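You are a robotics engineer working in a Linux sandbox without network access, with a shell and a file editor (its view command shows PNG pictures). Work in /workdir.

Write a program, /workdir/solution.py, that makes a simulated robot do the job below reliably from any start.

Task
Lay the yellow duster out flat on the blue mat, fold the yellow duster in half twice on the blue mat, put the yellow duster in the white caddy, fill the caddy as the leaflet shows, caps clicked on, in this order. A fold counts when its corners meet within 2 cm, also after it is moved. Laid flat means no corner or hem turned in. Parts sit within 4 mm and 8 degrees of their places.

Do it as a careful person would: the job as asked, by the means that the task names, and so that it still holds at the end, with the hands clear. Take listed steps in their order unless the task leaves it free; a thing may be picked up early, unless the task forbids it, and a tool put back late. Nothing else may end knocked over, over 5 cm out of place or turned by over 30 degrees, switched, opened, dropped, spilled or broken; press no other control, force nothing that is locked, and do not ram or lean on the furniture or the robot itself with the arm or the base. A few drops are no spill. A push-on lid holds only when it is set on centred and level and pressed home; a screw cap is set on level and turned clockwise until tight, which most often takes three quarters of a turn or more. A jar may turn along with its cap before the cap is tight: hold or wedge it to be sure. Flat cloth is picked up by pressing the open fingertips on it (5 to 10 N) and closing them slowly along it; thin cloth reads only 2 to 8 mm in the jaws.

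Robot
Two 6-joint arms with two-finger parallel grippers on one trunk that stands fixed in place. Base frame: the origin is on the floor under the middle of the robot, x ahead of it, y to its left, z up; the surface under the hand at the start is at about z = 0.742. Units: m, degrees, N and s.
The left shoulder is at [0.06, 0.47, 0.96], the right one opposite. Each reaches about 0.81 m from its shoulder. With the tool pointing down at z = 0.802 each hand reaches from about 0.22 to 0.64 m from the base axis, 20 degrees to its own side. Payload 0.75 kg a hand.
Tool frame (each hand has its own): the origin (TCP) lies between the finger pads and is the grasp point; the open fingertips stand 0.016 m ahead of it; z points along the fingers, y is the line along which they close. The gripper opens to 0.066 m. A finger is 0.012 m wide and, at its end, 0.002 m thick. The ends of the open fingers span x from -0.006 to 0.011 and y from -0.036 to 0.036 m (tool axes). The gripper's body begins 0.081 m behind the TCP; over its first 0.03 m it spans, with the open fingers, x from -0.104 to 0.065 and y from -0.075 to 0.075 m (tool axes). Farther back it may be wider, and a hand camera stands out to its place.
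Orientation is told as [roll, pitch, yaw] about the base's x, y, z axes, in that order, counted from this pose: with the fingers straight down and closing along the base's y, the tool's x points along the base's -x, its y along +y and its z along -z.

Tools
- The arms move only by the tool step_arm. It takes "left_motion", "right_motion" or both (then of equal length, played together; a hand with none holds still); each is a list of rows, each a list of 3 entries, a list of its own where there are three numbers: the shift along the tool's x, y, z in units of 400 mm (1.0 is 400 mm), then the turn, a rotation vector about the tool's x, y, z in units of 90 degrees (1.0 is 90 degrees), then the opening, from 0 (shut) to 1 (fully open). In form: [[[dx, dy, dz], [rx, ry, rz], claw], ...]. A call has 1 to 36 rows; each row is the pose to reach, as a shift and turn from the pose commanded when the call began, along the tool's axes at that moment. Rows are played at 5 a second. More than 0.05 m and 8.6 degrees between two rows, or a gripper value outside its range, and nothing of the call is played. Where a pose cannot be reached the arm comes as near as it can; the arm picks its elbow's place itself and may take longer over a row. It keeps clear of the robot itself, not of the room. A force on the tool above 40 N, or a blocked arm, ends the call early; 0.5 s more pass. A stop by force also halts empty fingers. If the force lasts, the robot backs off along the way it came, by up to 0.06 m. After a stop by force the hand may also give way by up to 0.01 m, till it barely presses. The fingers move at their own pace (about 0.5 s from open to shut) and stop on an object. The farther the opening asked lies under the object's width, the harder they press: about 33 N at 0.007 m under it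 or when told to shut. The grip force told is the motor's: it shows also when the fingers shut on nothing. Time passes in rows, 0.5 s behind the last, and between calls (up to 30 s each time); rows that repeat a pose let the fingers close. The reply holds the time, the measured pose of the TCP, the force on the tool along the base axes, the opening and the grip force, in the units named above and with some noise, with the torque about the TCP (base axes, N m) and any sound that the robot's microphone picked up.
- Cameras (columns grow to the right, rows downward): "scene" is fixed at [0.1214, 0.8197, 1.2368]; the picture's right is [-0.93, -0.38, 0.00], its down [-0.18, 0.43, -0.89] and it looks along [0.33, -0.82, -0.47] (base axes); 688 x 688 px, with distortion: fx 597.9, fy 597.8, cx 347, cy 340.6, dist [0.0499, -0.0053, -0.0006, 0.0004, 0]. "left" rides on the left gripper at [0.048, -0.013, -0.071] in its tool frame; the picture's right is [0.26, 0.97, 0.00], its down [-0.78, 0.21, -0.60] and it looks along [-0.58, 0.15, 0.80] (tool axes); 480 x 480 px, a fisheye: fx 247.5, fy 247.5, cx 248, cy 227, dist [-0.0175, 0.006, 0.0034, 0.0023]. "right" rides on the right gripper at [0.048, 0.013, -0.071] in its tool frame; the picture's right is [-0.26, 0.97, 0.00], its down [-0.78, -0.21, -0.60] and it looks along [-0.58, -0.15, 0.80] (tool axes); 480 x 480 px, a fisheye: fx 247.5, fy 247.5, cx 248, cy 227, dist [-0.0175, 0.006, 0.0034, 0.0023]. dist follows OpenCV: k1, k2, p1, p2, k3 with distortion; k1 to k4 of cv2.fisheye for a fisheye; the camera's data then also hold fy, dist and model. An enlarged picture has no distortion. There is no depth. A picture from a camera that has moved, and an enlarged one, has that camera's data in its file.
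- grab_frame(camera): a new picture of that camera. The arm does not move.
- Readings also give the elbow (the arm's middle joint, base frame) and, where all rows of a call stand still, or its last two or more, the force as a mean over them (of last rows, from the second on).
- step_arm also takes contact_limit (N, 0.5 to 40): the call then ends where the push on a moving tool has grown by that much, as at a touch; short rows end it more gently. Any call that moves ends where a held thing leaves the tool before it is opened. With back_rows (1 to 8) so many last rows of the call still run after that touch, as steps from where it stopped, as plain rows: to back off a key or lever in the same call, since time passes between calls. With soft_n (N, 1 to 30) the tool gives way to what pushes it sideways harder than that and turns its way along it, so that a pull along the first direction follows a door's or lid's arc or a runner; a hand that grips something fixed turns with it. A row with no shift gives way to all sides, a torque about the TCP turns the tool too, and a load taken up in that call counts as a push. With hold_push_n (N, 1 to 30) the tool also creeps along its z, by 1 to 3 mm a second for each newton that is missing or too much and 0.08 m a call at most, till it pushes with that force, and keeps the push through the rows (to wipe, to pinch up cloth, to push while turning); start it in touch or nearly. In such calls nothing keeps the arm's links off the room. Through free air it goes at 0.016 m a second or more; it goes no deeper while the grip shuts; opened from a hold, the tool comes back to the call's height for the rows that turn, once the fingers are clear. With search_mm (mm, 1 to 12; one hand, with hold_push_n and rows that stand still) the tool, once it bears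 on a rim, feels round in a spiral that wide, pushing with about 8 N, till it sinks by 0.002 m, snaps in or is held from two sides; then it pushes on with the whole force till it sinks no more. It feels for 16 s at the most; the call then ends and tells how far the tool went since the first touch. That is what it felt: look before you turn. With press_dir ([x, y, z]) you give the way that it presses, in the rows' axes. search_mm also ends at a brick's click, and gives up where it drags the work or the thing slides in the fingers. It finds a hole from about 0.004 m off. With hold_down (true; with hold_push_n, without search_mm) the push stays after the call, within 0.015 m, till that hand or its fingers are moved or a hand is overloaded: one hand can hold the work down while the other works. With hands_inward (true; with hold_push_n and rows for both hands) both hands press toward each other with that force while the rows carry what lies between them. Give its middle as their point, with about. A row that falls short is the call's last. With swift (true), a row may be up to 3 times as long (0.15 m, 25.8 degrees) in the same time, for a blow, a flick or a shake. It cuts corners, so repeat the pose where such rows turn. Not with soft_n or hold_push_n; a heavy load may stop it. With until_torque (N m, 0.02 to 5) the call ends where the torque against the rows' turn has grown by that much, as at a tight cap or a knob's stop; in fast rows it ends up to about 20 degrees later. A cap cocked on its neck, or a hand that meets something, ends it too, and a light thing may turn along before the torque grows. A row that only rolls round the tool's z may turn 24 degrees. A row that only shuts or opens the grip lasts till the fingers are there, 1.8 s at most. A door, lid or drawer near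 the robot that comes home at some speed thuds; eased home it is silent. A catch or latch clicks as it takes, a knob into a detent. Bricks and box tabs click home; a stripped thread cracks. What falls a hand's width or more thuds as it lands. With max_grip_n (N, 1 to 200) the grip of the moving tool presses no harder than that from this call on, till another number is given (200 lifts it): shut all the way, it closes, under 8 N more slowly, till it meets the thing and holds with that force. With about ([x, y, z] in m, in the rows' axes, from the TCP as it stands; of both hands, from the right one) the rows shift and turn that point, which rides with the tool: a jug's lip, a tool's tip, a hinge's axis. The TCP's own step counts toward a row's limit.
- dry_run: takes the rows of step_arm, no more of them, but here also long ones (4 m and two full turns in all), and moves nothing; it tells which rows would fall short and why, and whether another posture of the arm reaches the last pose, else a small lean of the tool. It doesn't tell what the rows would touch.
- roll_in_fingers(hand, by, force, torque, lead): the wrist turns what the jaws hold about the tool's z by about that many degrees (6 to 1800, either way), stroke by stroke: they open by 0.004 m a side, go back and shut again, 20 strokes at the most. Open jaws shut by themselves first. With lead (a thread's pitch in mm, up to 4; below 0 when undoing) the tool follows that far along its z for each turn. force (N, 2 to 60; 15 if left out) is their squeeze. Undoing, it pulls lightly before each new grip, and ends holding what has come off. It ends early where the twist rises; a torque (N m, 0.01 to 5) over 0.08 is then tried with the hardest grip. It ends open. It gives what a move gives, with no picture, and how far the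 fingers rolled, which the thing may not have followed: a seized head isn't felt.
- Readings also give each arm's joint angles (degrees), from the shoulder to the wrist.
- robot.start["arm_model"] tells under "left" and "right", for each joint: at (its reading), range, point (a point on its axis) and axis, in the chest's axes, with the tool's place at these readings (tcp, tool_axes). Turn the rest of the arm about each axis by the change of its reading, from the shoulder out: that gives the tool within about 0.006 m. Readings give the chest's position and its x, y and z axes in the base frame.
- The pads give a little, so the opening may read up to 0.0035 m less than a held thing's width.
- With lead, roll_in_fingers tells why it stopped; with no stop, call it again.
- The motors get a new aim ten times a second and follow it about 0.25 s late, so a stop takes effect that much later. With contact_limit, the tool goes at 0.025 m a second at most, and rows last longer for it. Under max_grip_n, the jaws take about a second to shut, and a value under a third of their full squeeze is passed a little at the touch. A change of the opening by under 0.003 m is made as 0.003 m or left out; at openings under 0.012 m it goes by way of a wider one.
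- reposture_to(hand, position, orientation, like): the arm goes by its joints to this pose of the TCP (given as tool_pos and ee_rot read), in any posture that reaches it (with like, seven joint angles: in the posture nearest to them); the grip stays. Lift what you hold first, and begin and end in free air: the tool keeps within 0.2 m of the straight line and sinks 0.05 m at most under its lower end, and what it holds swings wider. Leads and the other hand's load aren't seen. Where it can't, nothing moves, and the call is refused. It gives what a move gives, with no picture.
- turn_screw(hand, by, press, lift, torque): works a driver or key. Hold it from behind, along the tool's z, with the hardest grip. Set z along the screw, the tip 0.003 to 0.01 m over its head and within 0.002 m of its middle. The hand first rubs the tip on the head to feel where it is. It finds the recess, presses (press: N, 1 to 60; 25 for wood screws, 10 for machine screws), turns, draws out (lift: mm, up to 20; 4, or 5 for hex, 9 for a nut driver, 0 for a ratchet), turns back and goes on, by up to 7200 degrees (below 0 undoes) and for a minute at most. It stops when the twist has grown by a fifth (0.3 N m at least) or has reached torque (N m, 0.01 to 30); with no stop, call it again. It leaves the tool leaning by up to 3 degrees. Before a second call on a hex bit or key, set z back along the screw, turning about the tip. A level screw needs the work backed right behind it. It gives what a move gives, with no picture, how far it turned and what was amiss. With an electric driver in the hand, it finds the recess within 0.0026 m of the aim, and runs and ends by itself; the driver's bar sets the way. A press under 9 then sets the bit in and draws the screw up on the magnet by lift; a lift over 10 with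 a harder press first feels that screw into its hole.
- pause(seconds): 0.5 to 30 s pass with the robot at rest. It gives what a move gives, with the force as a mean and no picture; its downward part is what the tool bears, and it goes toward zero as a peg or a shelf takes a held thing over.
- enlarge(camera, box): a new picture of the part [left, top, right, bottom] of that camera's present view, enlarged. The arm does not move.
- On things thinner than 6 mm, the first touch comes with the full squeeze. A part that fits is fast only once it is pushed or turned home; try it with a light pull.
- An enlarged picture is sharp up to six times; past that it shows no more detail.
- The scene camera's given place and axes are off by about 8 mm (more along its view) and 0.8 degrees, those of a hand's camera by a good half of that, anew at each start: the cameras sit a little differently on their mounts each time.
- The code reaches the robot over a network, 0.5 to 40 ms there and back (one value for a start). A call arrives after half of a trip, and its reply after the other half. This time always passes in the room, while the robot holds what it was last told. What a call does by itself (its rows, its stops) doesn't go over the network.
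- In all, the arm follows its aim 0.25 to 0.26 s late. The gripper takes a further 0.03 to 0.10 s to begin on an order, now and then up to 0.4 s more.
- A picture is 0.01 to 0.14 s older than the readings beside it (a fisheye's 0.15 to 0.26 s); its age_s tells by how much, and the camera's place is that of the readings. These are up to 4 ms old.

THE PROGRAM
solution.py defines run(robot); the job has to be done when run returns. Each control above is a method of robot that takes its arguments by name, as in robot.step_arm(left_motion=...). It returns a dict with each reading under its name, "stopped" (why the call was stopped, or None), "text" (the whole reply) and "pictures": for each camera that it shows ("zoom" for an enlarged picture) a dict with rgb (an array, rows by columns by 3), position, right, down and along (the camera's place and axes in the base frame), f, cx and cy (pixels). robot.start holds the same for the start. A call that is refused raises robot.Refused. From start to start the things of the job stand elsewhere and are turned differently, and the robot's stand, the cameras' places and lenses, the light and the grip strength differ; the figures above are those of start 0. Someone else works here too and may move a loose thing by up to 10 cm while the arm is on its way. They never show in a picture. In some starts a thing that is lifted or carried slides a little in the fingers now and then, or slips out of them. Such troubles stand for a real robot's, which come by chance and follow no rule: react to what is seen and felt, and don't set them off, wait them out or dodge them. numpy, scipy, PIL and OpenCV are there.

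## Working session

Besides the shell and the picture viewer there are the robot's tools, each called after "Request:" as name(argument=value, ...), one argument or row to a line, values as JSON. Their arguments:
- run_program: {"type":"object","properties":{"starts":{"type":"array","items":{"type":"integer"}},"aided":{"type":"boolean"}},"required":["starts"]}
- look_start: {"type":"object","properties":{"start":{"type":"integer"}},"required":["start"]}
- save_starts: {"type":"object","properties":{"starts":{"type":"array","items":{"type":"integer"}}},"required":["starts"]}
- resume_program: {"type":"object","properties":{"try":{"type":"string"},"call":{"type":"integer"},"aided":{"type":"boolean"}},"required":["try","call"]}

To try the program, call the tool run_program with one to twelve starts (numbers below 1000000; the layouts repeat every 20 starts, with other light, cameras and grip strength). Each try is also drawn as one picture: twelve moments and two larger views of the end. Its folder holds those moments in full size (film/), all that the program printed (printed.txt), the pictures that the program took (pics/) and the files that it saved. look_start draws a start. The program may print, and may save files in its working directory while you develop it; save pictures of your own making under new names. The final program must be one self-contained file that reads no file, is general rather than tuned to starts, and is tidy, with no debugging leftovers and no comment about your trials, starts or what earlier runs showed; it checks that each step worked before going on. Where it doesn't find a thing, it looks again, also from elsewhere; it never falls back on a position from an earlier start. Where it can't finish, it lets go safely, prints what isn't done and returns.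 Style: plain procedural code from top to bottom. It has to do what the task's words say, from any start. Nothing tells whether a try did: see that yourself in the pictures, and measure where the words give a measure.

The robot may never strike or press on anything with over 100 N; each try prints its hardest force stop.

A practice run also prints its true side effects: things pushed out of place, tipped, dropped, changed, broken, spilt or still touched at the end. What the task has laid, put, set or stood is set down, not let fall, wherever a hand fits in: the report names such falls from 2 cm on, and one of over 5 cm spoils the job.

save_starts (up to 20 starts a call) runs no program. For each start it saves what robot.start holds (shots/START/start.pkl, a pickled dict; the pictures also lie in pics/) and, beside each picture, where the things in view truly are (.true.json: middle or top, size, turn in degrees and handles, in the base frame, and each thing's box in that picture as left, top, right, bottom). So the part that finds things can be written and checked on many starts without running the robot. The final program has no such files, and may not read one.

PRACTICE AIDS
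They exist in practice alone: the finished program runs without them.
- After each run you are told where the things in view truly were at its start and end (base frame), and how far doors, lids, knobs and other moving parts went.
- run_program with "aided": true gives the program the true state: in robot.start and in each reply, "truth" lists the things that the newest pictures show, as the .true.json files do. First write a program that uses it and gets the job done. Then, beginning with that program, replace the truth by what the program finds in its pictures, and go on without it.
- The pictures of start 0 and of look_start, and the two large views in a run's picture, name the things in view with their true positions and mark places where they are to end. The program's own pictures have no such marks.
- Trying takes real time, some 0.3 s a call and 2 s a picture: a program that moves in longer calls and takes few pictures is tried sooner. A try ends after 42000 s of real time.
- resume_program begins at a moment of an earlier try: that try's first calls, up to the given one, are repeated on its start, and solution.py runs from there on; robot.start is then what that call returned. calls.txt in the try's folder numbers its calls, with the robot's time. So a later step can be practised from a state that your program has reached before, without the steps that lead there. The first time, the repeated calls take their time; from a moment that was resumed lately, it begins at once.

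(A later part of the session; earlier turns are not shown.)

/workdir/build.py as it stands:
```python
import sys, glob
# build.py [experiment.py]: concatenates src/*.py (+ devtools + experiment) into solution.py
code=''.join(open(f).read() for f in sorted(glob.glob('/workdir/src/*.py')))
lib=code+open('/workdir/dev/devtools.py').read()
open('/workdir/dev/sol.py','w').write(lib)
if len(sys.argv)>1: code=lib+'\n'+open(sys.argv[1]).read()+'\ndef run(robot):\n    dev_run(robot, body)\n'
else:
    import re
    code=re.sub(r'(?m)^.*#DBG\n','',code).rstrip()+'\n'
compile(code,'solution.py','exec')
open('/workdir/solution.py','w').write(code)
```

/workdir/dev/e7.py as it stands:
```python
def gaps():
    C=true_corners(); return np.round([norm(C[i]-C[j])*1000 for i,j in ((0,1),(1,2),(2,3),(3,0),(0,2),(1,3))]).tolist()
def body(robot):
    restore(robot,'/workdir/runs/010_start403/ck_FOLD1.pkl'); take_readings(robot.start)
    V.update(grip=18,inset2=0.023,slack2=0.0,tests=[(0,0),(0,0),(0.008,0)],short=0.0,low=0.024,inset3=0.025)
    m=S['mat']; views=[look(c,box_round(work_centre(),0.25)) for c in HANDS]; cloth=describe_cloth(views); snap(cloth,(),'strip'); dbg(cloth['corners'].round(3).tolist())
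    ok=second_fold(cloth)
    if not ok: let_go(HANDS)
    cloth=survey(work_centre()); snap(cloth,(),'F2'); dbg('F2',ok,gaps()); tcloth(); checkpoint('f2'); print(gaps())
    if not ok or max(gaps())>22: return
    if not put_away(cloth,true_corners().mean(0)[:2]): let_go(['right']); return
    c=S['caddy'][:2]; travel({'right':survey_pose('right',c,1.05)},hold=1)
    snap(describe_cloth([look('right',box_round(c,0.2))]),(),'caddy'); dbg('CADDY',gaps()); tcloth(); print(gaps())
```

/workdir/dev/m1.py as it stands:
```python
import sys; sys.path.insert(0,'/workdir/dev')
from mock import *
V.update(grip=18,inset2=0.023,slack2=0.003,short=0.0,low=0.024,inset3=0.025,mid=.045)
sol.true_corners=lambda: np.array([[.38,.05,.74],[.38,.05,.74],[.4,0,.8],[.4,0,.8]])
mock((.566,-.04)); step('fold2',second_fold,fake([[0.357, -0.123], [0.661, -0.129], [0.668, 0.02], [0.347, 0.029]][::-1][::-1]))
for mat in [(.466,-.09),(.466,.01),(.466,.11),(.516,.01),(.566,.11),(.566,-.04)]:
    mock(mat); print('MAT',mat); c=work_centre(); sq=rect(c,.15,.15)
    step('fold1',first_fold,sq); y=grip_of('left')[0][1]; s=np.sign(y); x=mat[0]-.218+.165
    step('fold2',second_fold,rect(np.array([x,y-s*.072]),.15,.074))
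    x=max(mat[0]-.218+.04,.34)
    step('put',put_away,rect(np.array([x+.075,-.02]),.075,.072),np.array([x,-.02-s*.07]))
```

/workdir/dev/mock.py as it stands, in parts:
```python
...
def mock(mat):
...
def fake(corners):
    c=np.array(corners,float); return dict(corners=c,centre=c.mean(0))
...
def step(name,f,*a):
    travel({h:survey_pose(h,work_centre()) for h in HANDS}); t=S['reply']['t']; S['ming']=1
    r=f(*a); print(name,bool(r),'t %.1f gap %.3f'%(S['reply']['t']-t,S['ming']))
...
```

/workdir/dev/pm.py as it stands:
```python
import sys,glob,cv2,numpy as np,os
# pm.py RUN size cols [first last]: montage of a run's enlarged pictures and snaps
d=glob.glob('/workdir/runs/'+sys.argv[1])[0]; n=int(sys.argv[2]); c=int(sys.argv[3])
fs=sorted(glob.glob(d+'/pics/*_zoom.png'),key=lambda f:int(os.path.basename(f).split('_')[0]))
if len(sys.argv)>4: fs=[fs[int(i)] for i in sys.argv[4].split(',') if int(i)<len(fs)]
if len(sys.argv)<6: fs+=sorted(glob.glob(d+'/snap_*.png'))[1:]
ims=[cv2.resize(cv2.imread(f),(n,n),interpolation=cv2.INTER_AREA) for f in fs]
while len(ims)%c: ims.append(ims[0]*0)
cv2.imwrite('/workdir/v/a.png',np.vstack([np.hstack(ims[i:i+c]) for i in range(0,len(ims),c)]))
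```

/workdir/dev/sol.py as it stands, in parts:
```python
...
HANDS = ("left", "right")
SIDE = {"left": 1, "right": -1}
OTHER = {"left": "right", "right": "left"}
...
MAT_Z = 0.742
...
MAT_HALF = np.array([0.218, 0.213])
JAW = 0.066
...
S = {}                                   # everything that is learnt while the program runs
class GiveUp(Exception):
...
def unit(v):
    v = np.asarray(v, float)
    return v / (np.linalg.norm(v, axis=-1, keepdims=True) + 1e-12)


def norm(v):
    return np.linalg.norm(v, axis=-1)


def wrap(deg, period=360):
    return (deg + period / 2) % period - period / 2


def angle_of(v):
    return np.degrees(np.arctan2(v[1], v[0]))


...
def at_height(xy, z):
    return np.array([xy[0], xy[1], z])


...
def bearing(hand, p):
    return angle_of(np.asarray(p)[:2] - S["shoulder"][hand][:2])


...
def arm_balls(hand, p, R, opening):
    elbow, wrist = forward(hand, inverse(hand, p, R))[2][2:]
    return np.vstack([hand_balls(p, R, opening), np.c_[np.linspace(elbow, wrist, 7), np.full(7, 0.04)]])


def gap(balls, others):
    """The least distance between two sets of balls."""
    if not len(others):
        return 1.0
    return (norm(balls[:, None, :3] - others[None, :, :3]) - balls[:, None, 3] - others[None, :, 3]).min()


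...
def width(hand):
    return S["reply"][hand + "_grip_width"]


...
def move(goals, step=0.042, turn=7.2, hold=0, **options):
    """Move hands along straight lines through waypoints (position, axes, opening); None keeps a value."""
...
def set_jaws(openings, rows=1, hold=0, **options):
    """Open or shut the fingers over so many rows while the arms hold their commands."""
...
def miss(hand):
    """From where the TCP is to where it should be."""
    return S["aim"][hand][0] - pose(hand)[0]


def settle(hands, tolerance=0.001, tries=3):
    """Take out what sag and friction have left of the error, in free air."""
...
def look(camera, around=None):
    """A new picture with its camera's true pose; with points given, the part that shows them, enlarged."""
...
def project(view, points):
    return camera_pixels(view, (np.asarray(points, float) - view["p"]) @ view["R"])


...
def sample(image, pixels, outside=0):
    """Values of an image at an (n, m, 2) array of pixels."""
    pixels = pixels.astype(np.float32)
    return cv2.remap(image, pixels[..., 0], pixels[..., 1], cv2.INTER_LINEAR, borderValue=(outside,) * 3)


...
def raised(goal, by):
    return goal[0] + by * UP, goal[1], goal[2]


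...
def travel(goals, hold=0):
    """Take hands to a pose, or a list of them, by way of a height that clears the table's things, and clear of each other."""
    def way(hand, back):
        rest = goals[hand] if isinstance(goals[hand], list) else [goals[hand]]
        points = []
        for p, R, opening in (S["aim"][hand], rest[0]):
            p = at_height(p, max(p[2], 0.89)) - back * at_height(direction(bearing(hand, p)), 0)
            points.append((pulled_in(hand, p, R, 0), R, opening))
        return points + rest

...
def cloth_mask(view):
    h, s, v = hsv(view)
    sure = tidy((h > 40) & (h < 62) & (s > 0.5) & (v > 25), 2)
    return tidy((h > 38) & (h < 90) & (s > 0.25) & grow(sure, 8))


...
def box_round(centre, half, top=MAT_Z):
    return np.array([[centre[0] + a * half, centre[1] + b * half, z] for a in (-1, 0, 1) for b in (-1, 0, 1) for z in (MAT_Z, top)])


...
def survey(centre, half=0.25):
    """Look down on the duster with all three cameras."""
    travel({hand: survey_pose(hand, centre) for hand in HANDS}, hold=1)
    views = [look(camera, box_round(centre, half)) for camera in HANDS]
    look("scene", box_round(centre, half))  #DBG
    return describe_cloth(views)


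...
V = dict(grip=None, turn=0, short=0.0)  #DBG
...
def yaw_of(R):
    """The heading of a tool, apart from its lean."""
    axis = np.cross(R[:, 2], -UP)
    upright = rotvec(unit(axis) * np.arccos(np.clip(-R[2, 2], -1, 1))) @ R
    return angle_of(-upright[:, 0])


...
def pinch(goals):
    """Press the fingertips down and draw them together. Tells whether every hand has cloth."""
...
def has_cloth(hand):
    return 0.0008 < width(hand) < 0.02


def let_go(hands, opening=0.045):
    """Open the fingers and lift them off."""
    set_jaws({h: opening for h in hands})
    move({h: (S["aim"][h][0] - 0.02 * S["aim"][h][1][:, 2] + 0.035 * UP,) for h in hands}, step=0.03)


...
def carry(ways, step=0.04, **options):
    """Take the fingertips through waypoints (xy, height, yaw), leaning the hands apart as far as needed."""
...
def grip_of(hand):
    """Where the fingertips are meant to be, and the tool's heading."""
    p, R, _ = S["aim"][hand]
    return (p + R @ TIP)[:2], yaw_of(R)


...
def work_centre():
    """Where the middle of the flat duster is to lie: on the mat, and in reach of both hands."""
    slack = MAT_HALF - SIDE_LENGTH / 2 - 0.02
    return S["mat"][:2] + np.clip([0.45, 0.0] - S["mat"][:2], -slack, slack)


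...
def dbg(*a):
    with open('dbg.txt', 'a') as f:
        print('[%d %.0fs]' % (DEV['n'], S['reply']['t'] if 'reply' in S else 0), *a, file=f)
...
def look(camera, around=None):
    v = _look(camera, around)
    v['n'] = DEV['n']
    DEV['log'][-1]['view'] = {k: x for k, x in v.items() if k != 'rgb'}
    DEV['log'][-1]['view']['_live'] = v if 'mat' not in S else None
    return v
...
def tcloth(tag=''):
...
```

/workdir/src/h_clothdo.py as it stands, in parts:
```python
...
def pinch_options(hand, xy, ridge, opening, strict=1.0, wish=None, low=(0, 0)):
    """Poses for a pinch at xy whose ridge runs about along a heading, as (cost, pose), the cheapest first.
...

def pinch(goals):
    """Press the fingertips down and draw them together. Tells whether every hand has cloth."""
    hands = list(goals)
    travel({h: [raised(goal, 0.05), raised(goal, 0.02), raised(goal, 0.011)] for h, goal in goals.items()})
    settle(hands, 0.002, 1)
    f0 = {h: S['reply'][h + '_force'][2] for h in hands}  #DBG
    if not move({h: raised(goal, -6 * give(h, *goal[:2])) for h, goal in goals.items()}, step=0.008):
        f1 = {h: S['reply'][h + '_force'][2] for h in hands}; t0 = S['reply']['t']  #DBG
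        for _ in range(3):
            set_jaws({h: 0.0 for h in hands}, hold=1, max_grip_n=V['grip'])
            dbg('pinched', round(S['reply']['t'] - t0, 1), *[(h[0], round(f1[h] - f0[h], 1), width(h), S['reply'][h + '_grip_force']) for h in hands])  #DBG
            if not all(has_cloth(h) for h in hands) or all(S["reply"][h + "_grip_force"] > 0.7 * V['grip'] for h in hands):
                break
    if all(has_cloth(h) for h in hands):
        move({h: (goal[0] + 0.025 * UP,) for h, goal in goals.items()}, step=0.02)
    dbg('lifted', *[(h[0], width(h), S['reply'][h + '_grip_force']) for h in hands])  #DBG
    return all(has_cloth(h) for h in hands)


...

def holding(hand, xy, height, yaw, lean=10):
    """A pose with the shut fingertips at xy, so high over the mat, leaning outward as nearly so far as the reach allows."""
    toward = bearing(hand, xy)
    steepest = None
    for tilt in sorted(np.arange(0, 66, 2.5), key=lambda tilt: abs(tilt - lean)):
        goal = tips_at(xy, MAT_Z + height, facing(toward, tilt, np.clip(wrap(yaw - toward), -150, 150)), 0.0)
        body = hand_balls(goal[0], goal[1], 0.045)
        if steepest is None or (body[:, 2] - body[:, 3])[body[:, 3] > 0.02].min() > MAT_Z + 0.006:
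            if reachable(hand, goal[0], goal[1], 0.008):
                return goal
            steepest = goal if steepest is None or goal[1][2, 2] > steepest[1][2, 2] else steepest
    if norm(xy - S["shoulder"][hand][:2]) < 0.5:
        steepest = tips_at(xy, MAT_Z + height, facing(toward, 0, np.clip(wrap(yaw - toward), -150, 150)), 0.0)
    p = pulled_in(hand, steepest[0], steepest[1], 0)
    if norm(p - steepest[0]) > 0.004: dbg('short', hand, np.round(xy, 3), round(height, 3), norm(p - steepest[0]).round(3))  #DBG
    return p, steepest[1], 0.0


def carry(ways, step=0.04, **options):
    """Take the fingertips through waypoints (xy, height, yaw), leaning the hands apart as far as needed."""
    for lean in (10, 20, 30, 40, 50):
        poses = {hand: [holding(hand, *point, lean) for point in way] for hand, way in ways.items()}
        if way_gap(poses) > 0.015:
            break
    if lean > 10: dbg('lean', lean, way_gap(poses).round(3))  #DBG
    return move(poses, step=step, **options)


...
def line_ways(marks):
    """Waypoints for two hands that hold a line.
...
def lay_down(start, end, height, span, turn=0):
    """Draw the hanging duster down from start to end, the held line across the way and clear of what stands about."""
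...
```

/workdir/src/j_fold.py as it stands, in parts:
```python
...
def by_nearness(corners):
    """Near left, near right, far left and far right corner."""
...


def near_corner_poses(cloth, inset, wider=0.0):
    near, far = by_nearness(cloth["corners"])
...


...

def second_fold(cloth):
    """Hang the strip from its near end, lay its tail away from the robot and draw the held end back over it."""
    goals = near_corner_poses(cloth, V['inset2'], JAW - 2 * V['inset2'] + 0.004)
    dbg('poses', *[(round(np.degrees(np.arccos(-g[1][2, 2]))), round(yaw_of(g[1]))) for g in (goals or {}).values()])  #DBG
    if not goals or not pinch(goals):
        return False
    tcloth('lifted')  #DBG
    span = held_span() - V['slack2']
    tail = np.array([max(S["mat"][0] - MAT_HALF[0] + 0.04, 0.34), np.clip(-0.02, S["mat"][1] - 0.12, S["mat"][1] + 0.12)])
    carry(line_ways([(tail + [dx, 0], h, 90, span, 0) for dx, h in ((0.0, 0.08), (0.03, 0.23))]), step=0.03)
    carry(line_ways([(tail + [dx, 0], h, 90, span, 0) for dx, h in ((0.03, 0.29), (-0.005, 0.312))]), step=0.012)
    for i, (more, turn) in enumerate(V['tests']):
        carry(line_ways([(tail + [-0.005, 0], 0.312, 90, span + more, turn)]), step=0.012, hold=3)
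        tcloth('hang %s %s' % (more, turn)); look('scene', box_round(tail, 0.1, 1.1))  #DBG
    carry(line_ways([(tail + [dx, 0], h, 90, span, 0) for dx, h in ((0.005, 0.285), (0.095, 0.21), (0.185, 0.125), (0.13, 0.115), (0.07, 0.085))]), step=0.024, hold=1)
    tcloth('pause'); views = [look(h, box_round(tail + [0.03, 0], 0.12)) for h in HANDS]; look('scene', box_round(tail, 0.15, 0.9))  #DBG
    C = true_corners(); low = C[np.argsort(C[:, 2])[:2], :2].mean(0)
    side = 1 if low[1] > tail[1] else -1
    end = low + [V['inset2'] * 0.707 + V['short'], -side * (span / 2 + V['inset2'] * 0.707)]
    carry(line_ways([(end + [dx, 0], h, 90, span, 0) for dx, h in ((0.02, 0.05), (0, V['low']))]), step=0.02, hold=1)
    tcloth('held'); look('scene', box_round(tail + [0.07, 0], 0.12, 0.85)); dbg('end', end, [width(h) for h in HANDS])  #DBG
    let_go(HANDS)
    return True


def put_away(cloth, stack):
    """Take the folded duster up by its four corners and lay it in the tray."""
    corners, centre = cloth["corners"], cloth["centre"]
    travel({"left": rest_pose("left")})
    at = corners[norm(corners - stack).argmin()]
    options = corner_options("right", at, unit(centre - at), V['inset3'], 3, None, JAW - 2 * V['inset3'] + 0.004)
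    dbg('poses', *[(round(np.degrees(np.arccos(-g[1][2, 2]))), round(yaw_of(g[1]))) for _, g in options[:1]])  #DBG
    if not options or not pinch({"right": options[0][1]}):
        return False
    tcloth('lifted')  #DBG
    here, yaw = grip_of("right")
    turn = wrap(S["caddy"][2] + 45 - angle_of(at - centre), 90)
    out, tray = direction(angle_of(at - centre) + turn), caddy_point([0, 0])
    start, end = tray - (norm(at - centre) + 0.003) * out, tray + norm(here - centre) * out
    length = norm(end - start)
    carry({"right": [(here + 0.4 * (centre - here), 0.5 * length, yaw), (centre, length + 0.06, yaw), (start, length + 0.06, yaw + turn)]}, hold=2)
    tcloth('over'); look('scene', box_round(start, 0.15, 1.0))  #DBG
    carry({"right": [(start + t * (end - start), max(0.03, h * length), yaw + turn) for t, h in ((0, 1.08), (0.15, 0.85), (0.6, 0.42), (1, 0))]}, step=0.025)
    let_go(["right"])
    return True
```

View /workdir/v/a.png

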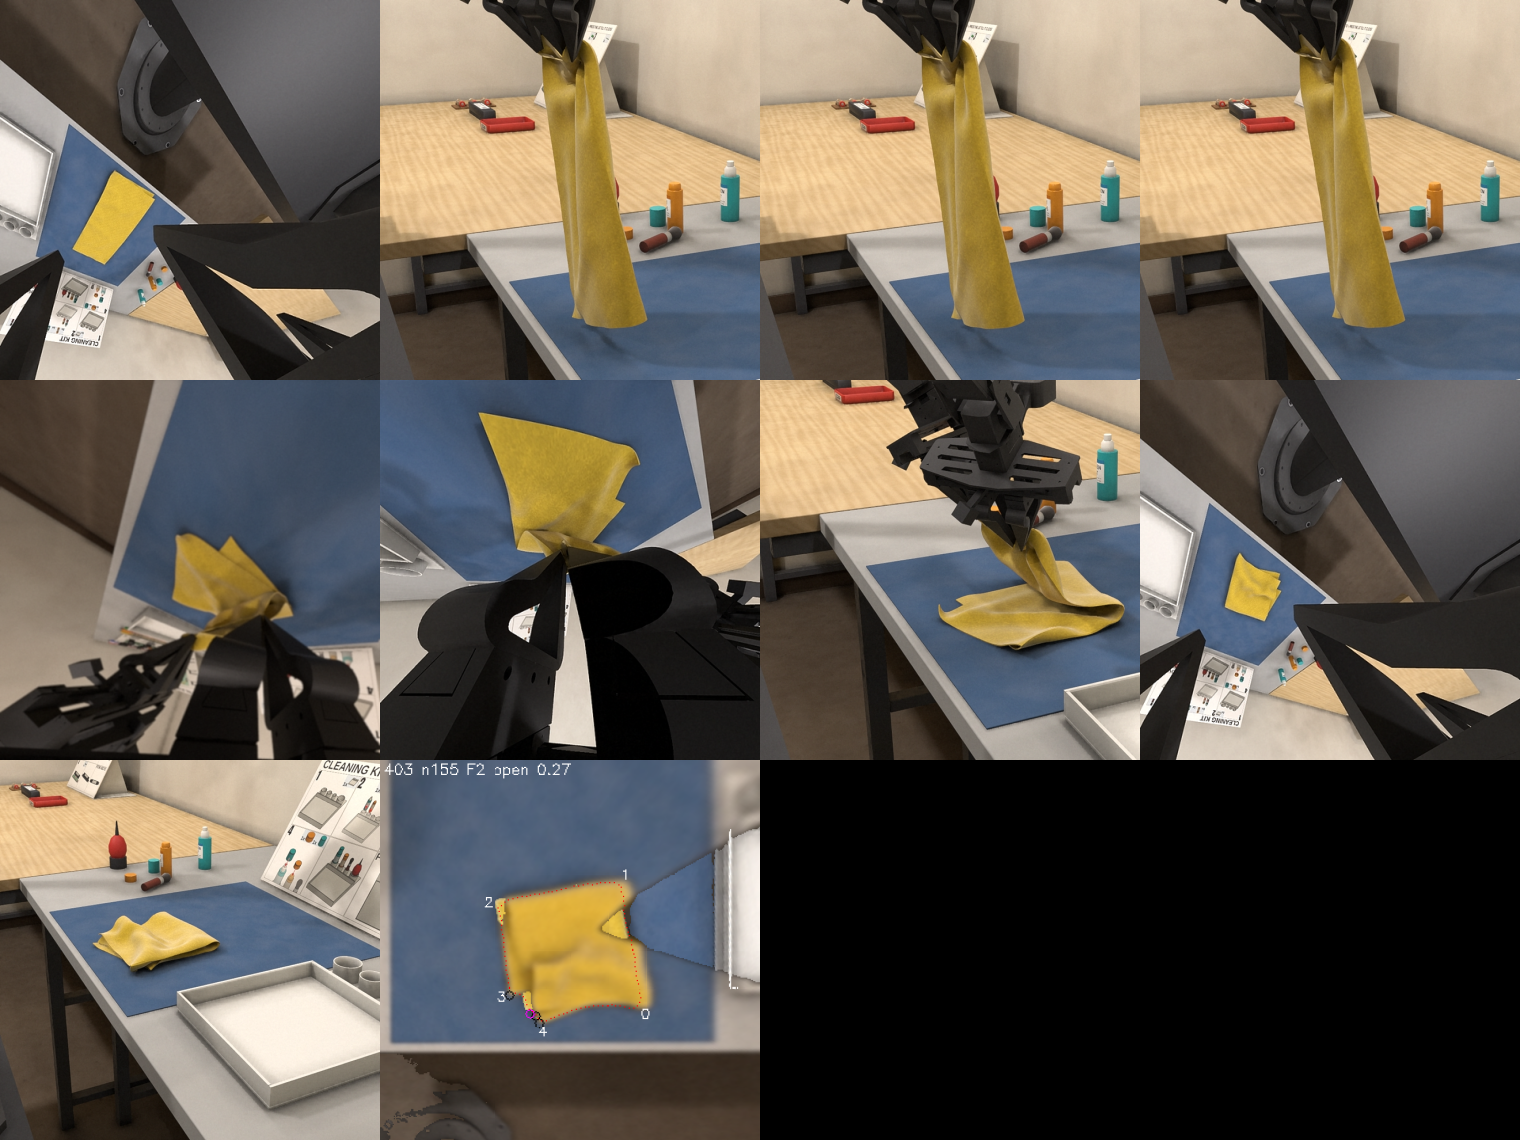

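```bash
cd /workdir && python3 - <<'E'
s=open('src/j_fold.py').read()
a=s.index("def second_fold"); b=s.index("def put_away")
s=s[:a]+'''def second_fold(cloth):
    """Carry the strip's near end in an arc onto its far end."""
    near, far = by_nearness(cloth["corners"])
    goals = near_corner_poses(cloth, V['inset2'], V['wider2'])
    dbg('poses', *[(round(np.degrees(np.arccos(-g[1][2, 2]))), round(yaw_of(g[1]))) for g in (goals or {}).values()])  #DBG
    if not goals or not pinch(goals):
        return False
    tcloth('lifted')  #DBG
    ways = {}
    for hand in HANDS:
        start, yaw = grip_of(hand)
        along, inset = unit(far[hand] - near[hand]), start - near[hand]
        end = far[hand] + inset - (2 * (inset @ along) - V['over']) * along - [0, SIDE[hand] * V['slack2'] / 2]
        rise = 0.42 * norm(end - start)
        ways[hand] = [(start + t * (end - start), max(h * rise, V['low']), yaw - SIDE[hand] * V['turn2'] * t)
                      for t, h in ((0.12, 0.42), (0.32, 0.85), (0.5, 1), (0.68, 0.85), (0.88, 0.5), (1, 0))]
    carry({h: way[:3] for h, way in ways.items()}, step=0.03)
    look('scene', box_round(cloth['centre'], 0.12, 0.9)); tcloth('mid')  #DBG
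    carry({h: way[3:] for h, way in ways.items()}, step=0.025)
    dbg('folded', *[(width(h), grip_of(h)[0].round(3), (miss(h) * 1000).round(1)) for h in HANDS])  #DBG
    look('scene', box_round(end, 0.09, 0.8)); tcloth('held'); [look(h, box_round(grip_of(h)[0], 0.04)) for h in HANDS]  #DBG
    let_go(HANDS, 0.025)
    return True


'''+s[b:]
open('src/j_fold.py','w').write(s)
s=open('dev/e7.py').read()
s=s.replace("inset2=0.023,slack2=0.0,tests=[(0,0),(0,0),(0.008,0)],short=0.0,low=0.024","inset2=0.02,wider2=0.02,slack2=0.004,over=0.0,turn2=80,low=0.018")
s=s.replace("cloth=survey(work_centre()); snap","cloth=survey(work_centre()); look('scene',box_round(cloth['centre'],0.1)); snap")
open('dev/e7.py','w').write(s)
s=open('dev/m1.py').read()
s=s.replace("inset2=0.023,slack2=0.003,short=0.0,low=0.024","inset2=0.02,wider2=0.02,slack2=0.004,over=0.0,turn2=80,low=0.018")
open('dev/m1.py','w').write(s)
E
python3 build.py dev/e7.py; python3 dev/m1.py | head -24
```

```text
   [('l', 24, -43, 0), ('r', 26, 46, 0)]
   lean 50 0.026
   short left [0.653 0.005] 0.018 0.015
   short left [0.653 0.005] 0.018 0.015
   short left [0.653 0.005] 0.018 0.015
   short left [0.653 0.005] 0.018 0.015
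   lean 50 0.01
fold2 True t 12.4 gap 0.010
MAT (0.466, -0.09)
   [('l', 18, -90, 0), ('r', 18, -90, 0)]
fold1 True t 17.0 gap 0.074
   [('l', 26, -44, 0), ('r', 24, 44, 0)]
   lean 40 0.021
   lean 50 0.011
fold2 True t 12.0 gap 0.011
   [('r', 18, 136, 0)]
put True t 19.3 gap 0.098
MAT (0.466, 0.01)
   [('l', 18, -90, 0), ('r', 18, -90, 0)]
fold1 True t 17.2 gap 0.064
   [('l', 26, -44, 0), ('r', 24, 44, 0)]
   lean 40 0.021
   lean 50 0.011
fold2 True t 12.0 gap 0.011
```

```bash
cd /workdir && sed -i 's/over=0.0,turn2=80/over=-0.018,turn2=75/' dev/e7.py dev/m1.py && python3 build.py dev/e7.py; python3 dev/m1.py | head -5
```

```text
   [('l', 24, -43, 0), ('r', 26, 46, 0)]
   lean 50 0.025
   lean 50 0.01
fold2 True t 12.0 gap 0.010
MAT (0.466, -0.09)
```

Request:
resume_program(
  try="010_start403",
  call=129,
  aided=true,
)

```text
start 403: the program ran to its end; ended at 220 s after 20 calls; force stops 0; side effects: none; picture: runs/013_start403/film.png
truly, at the start (base frame, m): yellow duster middle [0.422, 0.28, 0.762], its own corners [[0.469, 0.311, 0.741], [0.525, 0.252, 0.741], [0.406, 0.3, 0.795], [0.402, 0.372, 0.741]], 20% lying open; blue mat top [0.566, -0.04, 0.742], turned -90.0 degrees; white caddy top [0.519, -0.375, 0.745], turned -90.0 degrees; screen mist bottle middle [0.756, 0.314, 0.79], turned -126.0 degrees; swab tube middle [0.642, 0.286, 0.781], turned -137.0 degrees; lens brush middle [0.555, 0.211, 0.783], turned -132.0 degrees; air blower middle [0.572, 0.415, 0.797], turned -18.0 degrees; bottle cap middle [0.634, 0.339, 0.755], turned -23.0 degrees; tube cap middle [0.559, 0.297, 0.747], turned -67.0 degrees
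truly, at the end (base frame, m): yellow duster middle [0.615, -0.049, 0.75], its own corners [[0.66, 0.028, 0.743], [0.649, 0.013, 0.75], [0.64, 0.022, 0.759], [0.659, 0.031, 0.744]], 22% lying open; blue mat top [0.566, -0.04, 0.742], turned -90.0 degrees; white caddy top [0.519, -0.375, 0.745], turned -90.0 degrees; screen mist bottle middle [0.756, 0.314, 0.79], turned -126.0 degrees; swab tube middle [0.642, 0.286, 0.781], turned -137.0 degrees; lens brush middle [0.595, 0.234, 0.75], turned -65.0 degrees; air blower middle [0.572, 0.415, 0.797], turned -18.0 degrees; bottle cap middle [0.634, 0.339, 0.755], turned -23.0 degrees; tube cap middle [0.559, 0.297, 0.747], turned -66.0 degrees
[20.0, 16.0, 26.0, 3.0, 26.0, 21.0]
```

```bash
cd /workdir; cat runs/013_start403/dbg.txt | cut -c1-200; python3 dev/pm.py '013_*' 400 4 3,4,5,6,10,11,12
```

```text
[131 194s] [[0.357, -0.124], [0.667, -0.131], [0.673, 0.026], [0.348, 0.028]]
[131 194s] poses (27, -44) (24, 46)
[135 203s] pinched 3.8 ('l', 15.5, 0.0018, 17.2) ('r', 15.3, 0.0035, 17.4)
[136 204s] lifted ('l', 0.0018, 17.5) ('r', 0.0032, 18.1)
[136 204s] lifted open 0.46 top 0.793 [[0.653, 0.027, 0.743], [0.349, 0.019, 0.768], [0.348, 0.017, 0.782], [0.652, 0.03, 0.748]]
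[136 204s] lean 40 0.016
[138 206s] mid open 0.28 top 0.878 [[0.653, 0.027, 0.743], [0.491, 0.018, 0.86], [0.485, 0.016, 0.872], [0.651, 0.03, 0.748]]
[138 206s] lean 50 0.015
[139 209s] folded (0.0018, array([0.641, 0.011]), array([ 6.5,  8.8, -2.4])) (0.0035, array([ 0.635, -0.114]), array([ 4.1, -9. , -2.2]))
[140 209s] held open 0.2 top 0.787 [[0.653, 0.027, 0.743], [0.635, 0.014, 0.767], [0.624, 0.011, 0.774], [0.652, 0.03, 0.746]]
[149 219s] F2 True [20.0, 16.0, 26.0, 3.0, 26.0, 21.0]
[149 219s]  open 0.22 top 0.784 [[0.653, 0.027, 0.743], [0.642, 0.012, 0.75], [0.633, 0.021, 0.759], [0.652, 0.03, 0.744]]
[149 219s] CHECKPOINT f2 149
[149 219s] wall 259
```

View /workdir/v/a.png

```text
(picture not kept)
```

```bash
cd /workdir && cp src/j_fold.py dev/old_classical.txt && python3 - <<'E'
s=open('src/j_fold.py').read()
a=s.index("def second_fold"); b=s.index("def put_away")
s=s[:a]+'''def second_fold(cloth):
    """Lift the strip by its middle, so that it falls in half, and lay it down toward the robot."""
    near, far = by_nearness(cloth["corners"])
    closed, loose = S["ridge"], OTHER[S["ridge"]]
    middles = {h: (near[h] + far[h]) / 2 for h in HANDS}
    out, across = unit(middles[loose] - middles[closed]), norm(middles[loose] - middles[closed])
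    options = pinch_options(closed, middles[closed] + V['c_in'] * out, angle_of(out), V['c_open'], 20)
    if not options or not pinch({closed: options[0][1]}):
        return False
    here, yaw = grip_of(closed)
    length = across - V['c_in']
    goal = pinch_options(loose, middles[loose] - 0.02 * out, angle_of(out), JAW, 20)[0][1]
    travel({loose: raised((goal[0] + at_height(0.05 * out, 0), *goal[1:]), 0.08)})
    for height in V['tent']:
        move({closed: holding(closed, middles[loose] - np.sqrt(length ** 2 - height ** 2) * out, height, yaw, 30)}, step=0.015, hold=1)
        look('scene', box_round(cloth['centre'], 0.12, 0.85)); view = look(loose, box_round(middles[loose], 0.1, 0.85)); tcloth('tent')  #DBG
    line = middles[loose] + np.arange(0.04, -0.06, -0.001)[:, None] * out
    seen = sample(cloth_mask(view).astype(np.float32), project(view, np.c_[line, np.full(len(line), MAT_Z + 0.003)])[None])[0]
    edge = line[np.argmax(seen > 0.5)]
    dbg('edge', edge, middles[loose])  #DBG
    held = arm_balls(closed, *S["aim"][closed])
    goal = next(g for _, g in pinch_options(loose, edge - V['m_in'] * out, angle_of(out), V['m_open'], 20)
                if min(gap(arm_balls(loose, *raised(g, z)), held) for z in (0, 0.05)) > 0.012)
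    dbg('pose', round(np.degrees(np.arccos(-goal[1][2, 2]))), round(yaw_of(goal[1])))  #DBG
    if not pinch({loose: goal}, direct=True):
        return False
    look('scene', box_round(cloth['centre'], 0.12, 0.85)); look(loose, box_round(middles[loose], 0.05)); tcloth('both')  #DBG
    span = length - V['m_in'] - V['slack2']
    middle = (grip_of("left")[0] + grip_of("right")[0]) / 2
    end = np.array([max(S["mat"][0] - MAT_HALF[0] + 0.03, 0.35), cloth["centre"][1]])
    carry(line_ways([(middle, 0.11, 90, span, 0), (end + [0.19, 0], 0.175, 90, span, 0)]), step=0.02, hold=2)
    look('scene', box_round(end + [0.19, 0], 0.12, 0.95)); tcloth('hang')  #DBG
    lay_down(end + [0.19, 0], end, 0.175, span)
    return True


'''+s[b:]
open('src/j_fold.py','w').write(s)
s=open('src/h_clothdo.py').read()
s=s.replace("def pinch(goals):","def pinch(goals, direct=False):").replace("    travel({h: [raised(goal, 0.05), raised(goal, 0.02)","    (move if direct else travel)({h: [raised(goal, 0.05), raised(goal, 0.02)")
open('src/h_clothdo.py','w').write(s)
s=open('dev/e7.py').read()
s=s.replace("inset2=0.02,wider2=0.02,slack2=0.004,over=-0.018,turn2=75,low=0.018","c_in=0.012,c_open=0.05,tent=[0.06,0.1],m_in=0.02,m_open=0.066,slack2=0.003")
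open('dev/e7.py','w').write(s)
E
python3 build.py dev/e7.py; python3 - <<'E'
import sys; sys.path.insert(0,'/workdir/dev')
from mock import *
V.update(grip=18,c_in=0.012,c_open=0.05,tent=[0.06,0.1],m_in=0.02,m_open=0.066,slack2=0.003)
mock((.566,-.04)); S['ridge']='right'; _p=sol.pinch; sol.pinch=lambda g,direct=False: sol._p(g,direct); sol.dbg=print
sol.cloth_mask=lambda v:np.ones((9,9)); sol.project=lambda v,p:np.where(p[:,1:2]<0.027,4.,-9)*np.ones(2)
step('fold2',second_fold,fake([[0.357, -0.124], [0.667, -0.131], [0.673, 0.026], [0.348, 0.028]]))
E
```

```text
pinched 0.9 ('r', 0.0, 0.002, 30)
lifted ('r', 0.002, 30)
edge [0.5105 0.027 ] [0.5105 0.027 ]
pose 42 -89
pinched 0.9 ('l', 0.0, 0.002, 30)
lifted ('l', 0.002, 30)
lean 50 0.017
lean 50 -0.004
laid 0.0 (0.002, [0.1, -0.1, 0.1]) (0.002, [0.1, 0.1, 0.0])
fold2 True t 23.5 gap -0.003
```

```bash
cd /workdir && python3 - <<'E'
s=open('src/h_clothdo.py').read()
s=s.replace('''def holding(hand, xy, height, yaw, lean=10):
    """A pose with the shut fingertips at xy, so high over the mat, leaning outward as nearly so far as the reach allows."""
    toward = bearing(hand, xy)
''','''def holding(hand, xy, height, yaw, lean=10, swing=0.0):
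    """A pose with the shut fingertips at xy, so high over the mat, leaning as nearly so far as the reach allows.

    It leans away from the shoulder, or with swing that much more toward the tool's own heading."""
    toward = bearing(hand, xy) + swing * wrap(yaw - bearing(hand, xy), 180)
''')
s=s.replace('''    for lean in (10, 20, 30, 40, 50):
        poses = {hand: [holding(hand, *point, lean) for point in way] for hand, way in ways.items()}
''','''    for lean, swing in ((10, 0), (20, 0), (30, 0), (30, 1), (35, 1), (40, 1), (40, 0.5), (45, 1)):
        poses = {hand: [holding(hand, *point, lean, swing) for point in way] for hand, way in ways.items()}
''').replace("dbg('lean', lean,","dbg('lean', lean, swing,")
open('src/h_clothdo.py','w').write(s)
s=open('src/j_fold.py').read()
s=s.replace("height, yaw, 30)}","height, yaw, 30, 1)}")
open('src/j_fold.py','w').write(s)
E
python3 build.py dev/e7.py; cat > dev/m2.py <<'E'
import sys; sys.path.insert(0,'/workdir/dev')
from mock import *
V.update(grip=18,c_in=0.012,c_open=0.05,tent=[0.06,0.1],m_in=0.02,m_open=0.066,slack2=0.003)
mock((.566,-.04)); S['ridge']='right'; _p=sol.pinch; sol.pinch=lambda g,direct=False: sol._p(g,direct); sol.dbg=print
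sol.cloth_mask=lambda v:np.ones((9,9)); sol.project=lambda v,p:np.where(p[:,1:2]<0.027,4.,-9)*np.ones(2)
step('fold2',second_fold,fake([[0.357, -0.124], [0.667, -0.131], [0.673, 0.026], [0.348, 0.028]]))
E
python3 dev/m2.py
```

```text
pinched 0.9 ('r', 0.0, 0.002, 30)
lifted ('r', 0.002, 30)
edge [0.5105 0.027 ] [0.5105 0.027 ]
pose 36 -89
pinched 0.9 ('l', 0.0, 0.002, 30)
lifted ('l', 0.002, 30)
lean 30 1 0.025
lean 30 1 0.029
laid 0.0 (0.002, [0.1, -0.1, 0.0]) (0.002, [0.1, 0.1, 0.0])
fold2 True t 23.1 gap 0.022
```

Request:
resume_program(
  try="010_start403",
  call=129,
  aided=true,
)

```text
start 403: the program ran to its end; ended at 228 s after 30 calls; force stops 0; side effects: none; picture: runs/014_start403/film.png
truly, at the start (base frame, m): yellow duster middle [0.422, 0.28, 0.762], its own corners [[0.469, 0.311, 0.741], [0.525, 0.252, 0.741], [0.406, 0.3, 0.795], [0.402, 0.372, 0.741]], 20% lying open; blue mat top [0.566, -0.04, 0.742], turned -90.0 degrees; white caddy top [0.519, -0.375, 0.745], turned -90.0 degrees; screen mist bottle middle [0.756, 0.314, 0.79], turned -126.0 degrees; swab tube middle [0.642, 0.286, 0.781], turned -137.0 degrees; lens brush middle [0.555, 0.211, 0.783], turned -132.0 degrees; air blower middle [0.572, 0.415, 0.797], turned -18.0 degrees; bottle cap middle [0.634, 0.339, 0.755], turned -23.0 degrees; tube cap middle [0.559, 0.297, 0.747], turned -67.0 degrees
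truly, at the end (base frame, m): yellow duster middle [0.43, -0.035, 0.749], its own corners [[0.512, 0.033, 0.743], [0.485, 0.023, 0.753], [0.476, 0.054, 0.748], [0.5, 0.037, 0.758]], 27% lying open; blue mat top [0.566, -0.04, 0.742], turned -90.0 degrees; white caddy top [0.519, -0.375, 0.745], turned -90.0 degrees; screen mist bottle middle [0.756, 0.314, 0.79], turned -126.0 degrees; swab tube middle [0.642, 0.286, 0.781], turned -137.0 degrees; lens brush middle [0.595, 0.234, 0.75], turned -65.0 degrees; air blower middle [0.572, 0.415, 0.797], turned -18.0 degrees; bottle cap middle [0.634, 0.339, 0.755], turned -23.0 degrees; tube cap middle [0.559, 0.297, 0.747], turned -66.0 degrees
[30.0, 33.0, 31.0, 20.0, 42.0, 21.0]
```

```bash
cd /workdir; cat runs/014_start403/dbg.txt | cut -c1-200; python3 dev/pm.py '014_*' 400 4 3,4,5,6,7,8,9,13,14,15
```

```text
[131 194s] [[0.357, -0.124], [0.667, -0.131], [0.673, 0.026], [0.348, 0.028]]
[135 203s] pinched 3.4 ('r', 6.0, 0.0028, 17.6)
[136 204s] lifted ('r', 0.0028, 17.2)
[140 208s] tent open 0.45 top 0.817 [[0.656, 0.012, 0.743], [0.347, 0.003, 0.744], [0.356, 0.008, 0.746], [0.661, 0.007, 0.746]]
[143 210s] tent open 0.36 top 0.857 [[0.654, 0.003, 0.743], [0.355, -0.015, 0.744], [0.362, -0.008, 0.745], [0.657, -0.001, 0.744]]
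[143 210s] edge [0.5108 0.026 ] [0.5108 0.027 ]
[143 210s] pose 36 -90
[146 216s] pinched 4.0 ('l', 4.6, 0.0038, 16.9)
[147 217s] lifted ('l', 0.0038, 17.0)
[149 217s] both open 0.33 top 0.858 [[0.645, 0.005, 0.743], [0.369, -0.01, 0.744], [0.389, 0.008, 0.743], [0.628, 0.01, 0.746]]
[149 217s] lean 30 1 0.025
[151 220s] hang open 0.09 top 0.948 [[0.533, 0.014, 0.78], [0.531, 0.014, 0.78], [0.567, 0.04, 0.807], [0.547, 0.012, 0.803]]
[151 220s] lean 30 1 0.029
[152 223s] laid 0.0 (0.0038, [-1.3, 0.6, 2.3]) (0.0028, [0.1, 0.6, 1.2])
[159 228s] F2 True [30.0, 33.0, 31.0, 20.0, 42.0, 21.0]
[159 228s]  open 0.27 top 0.772 [[0.505, 0.032, 0.743], [0.478, 0.022, 0.753], [0.469, 0.053, 0.748], [0.493, 0.036, 0.758]]
[159 228s] CHECKPOINT f2 159
[159 228s] wall 401
```

View /workdir/v/a.png

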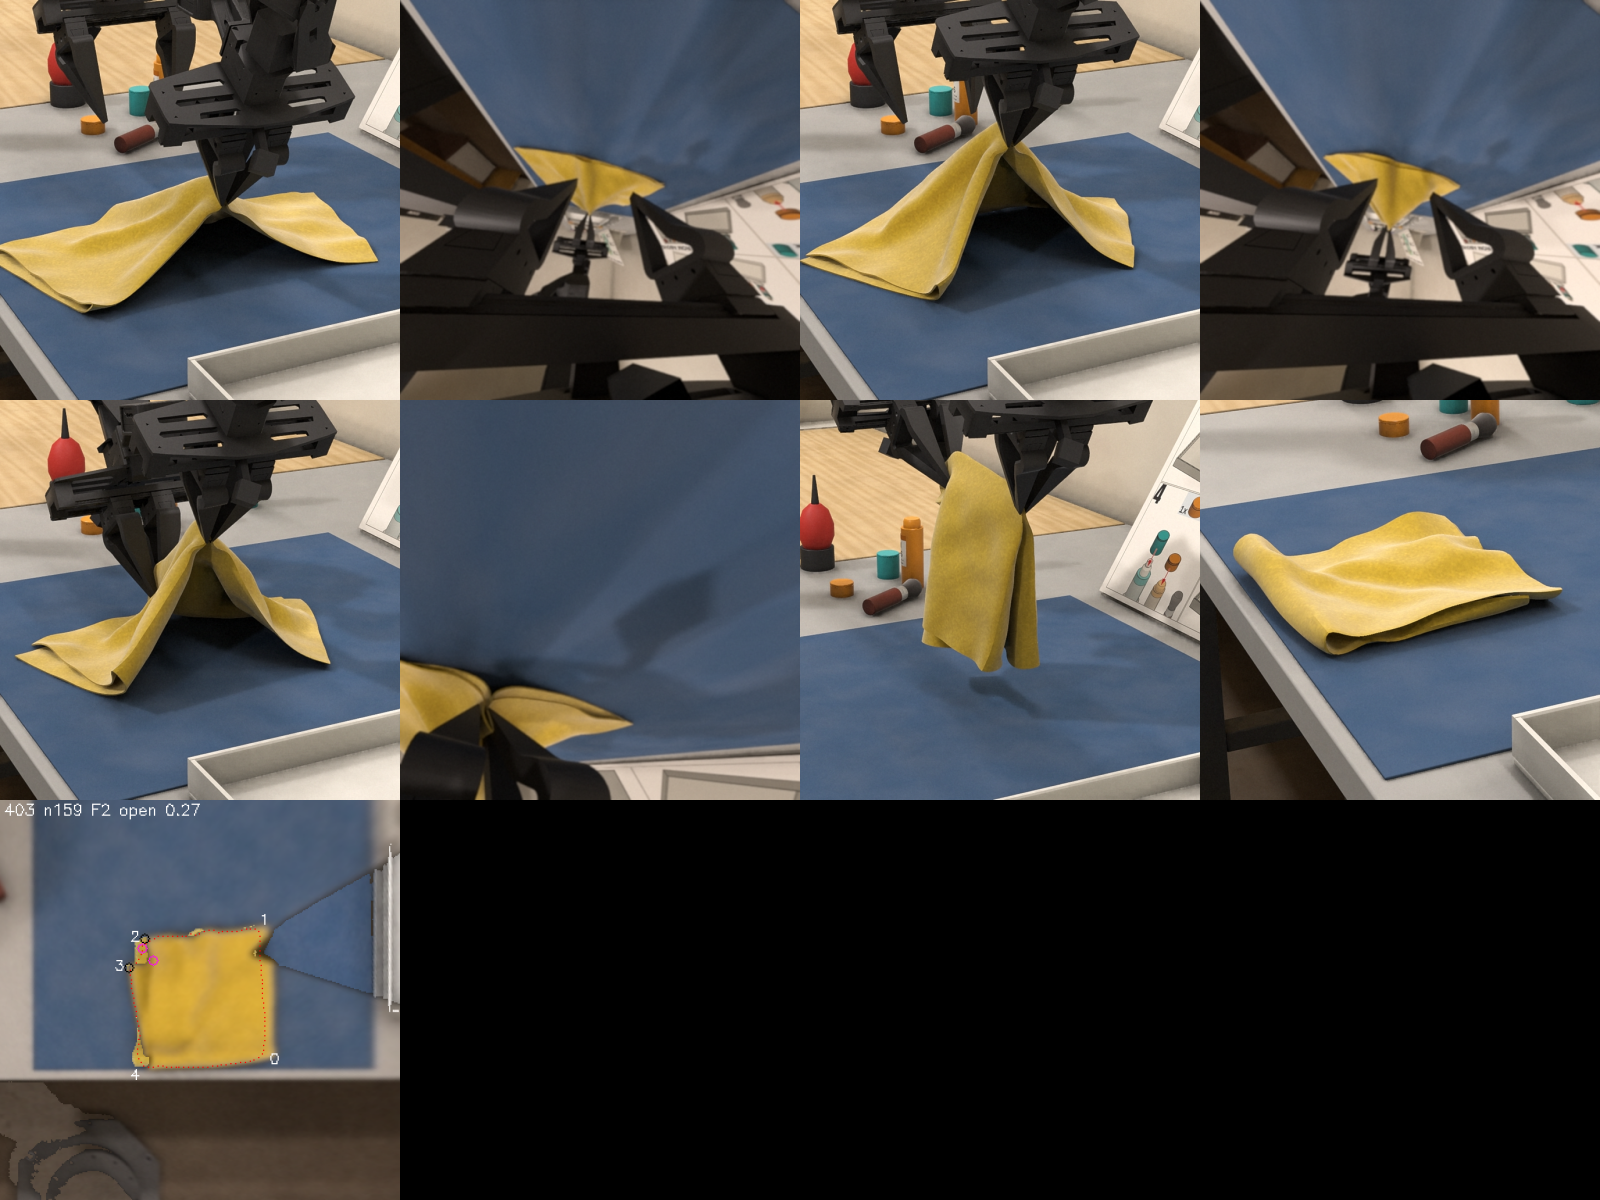

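```bash
cd /workdir
python3 - <<'E'
s=open('src/j_fold.py').read()
s=s.replace('''    if not pinch({loose: goal}, direct=True):
        return False
''','''    goal = raised(goal, V['hover'])
    move({loose: [raised(goal, 0.05), raised(goal, 0.012), goal]}, step=0.03)
    settle([loose], 0.001, 2)
    look(loose, box_round(edge, 0.04)); dbg('miss', miss(loose))  #DBG
    set_jaws({loose: 0.0}, hold=1, max_grip_n=V['grip'])
    dbg('shut', width(loose), S['reply'][loose + '_grip_force']); tcloth()  #DBG
    if not has_cloth(loose):
        return False
''')
open('src/j_fold.py','w').write(s)
s=open('dev/e7.py').read()
s=s.replace("c_open=0.05,tent=[0.06,0.1],m_in=0.02,m_open=0.066","c_open=0.045,tent=[0.105],m_in=0.028,m_open=0.05,hover=0.007")
open('dev/e7.py','w').write(s)
s=open('dev/m2.py').read()
s=s.replace("c_open=0.05,tent=[0.06,0.1],m_in=0.02,m_open=0.066","c_open=0.045,tent=[0.105],m_in=0.028,m_open=0.05,hover=0.007")
open('dev/m2.py','w').write(s)
E
python3 build.py dev/e7.py; python3 dev/m2.py
```

```text
pinched 0.9 ('r', 0.0, 0.002, 30)
lifted ('r', 0.002, 30)
edge [0.5105 0.027 ] [0.5105 0.027 ]
pose 36 -89
miss [ 0.0001 -0.      0.0001]
shut 0.002 30
lean 30 1 0.018
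lean 30 1 0.021
laid 0.0 (0.002, [0.1, -0.1, 0.0]) (0.002, [0.1, 0.1, 0.0])
fold2 True t 20.0 gap 0.013
```

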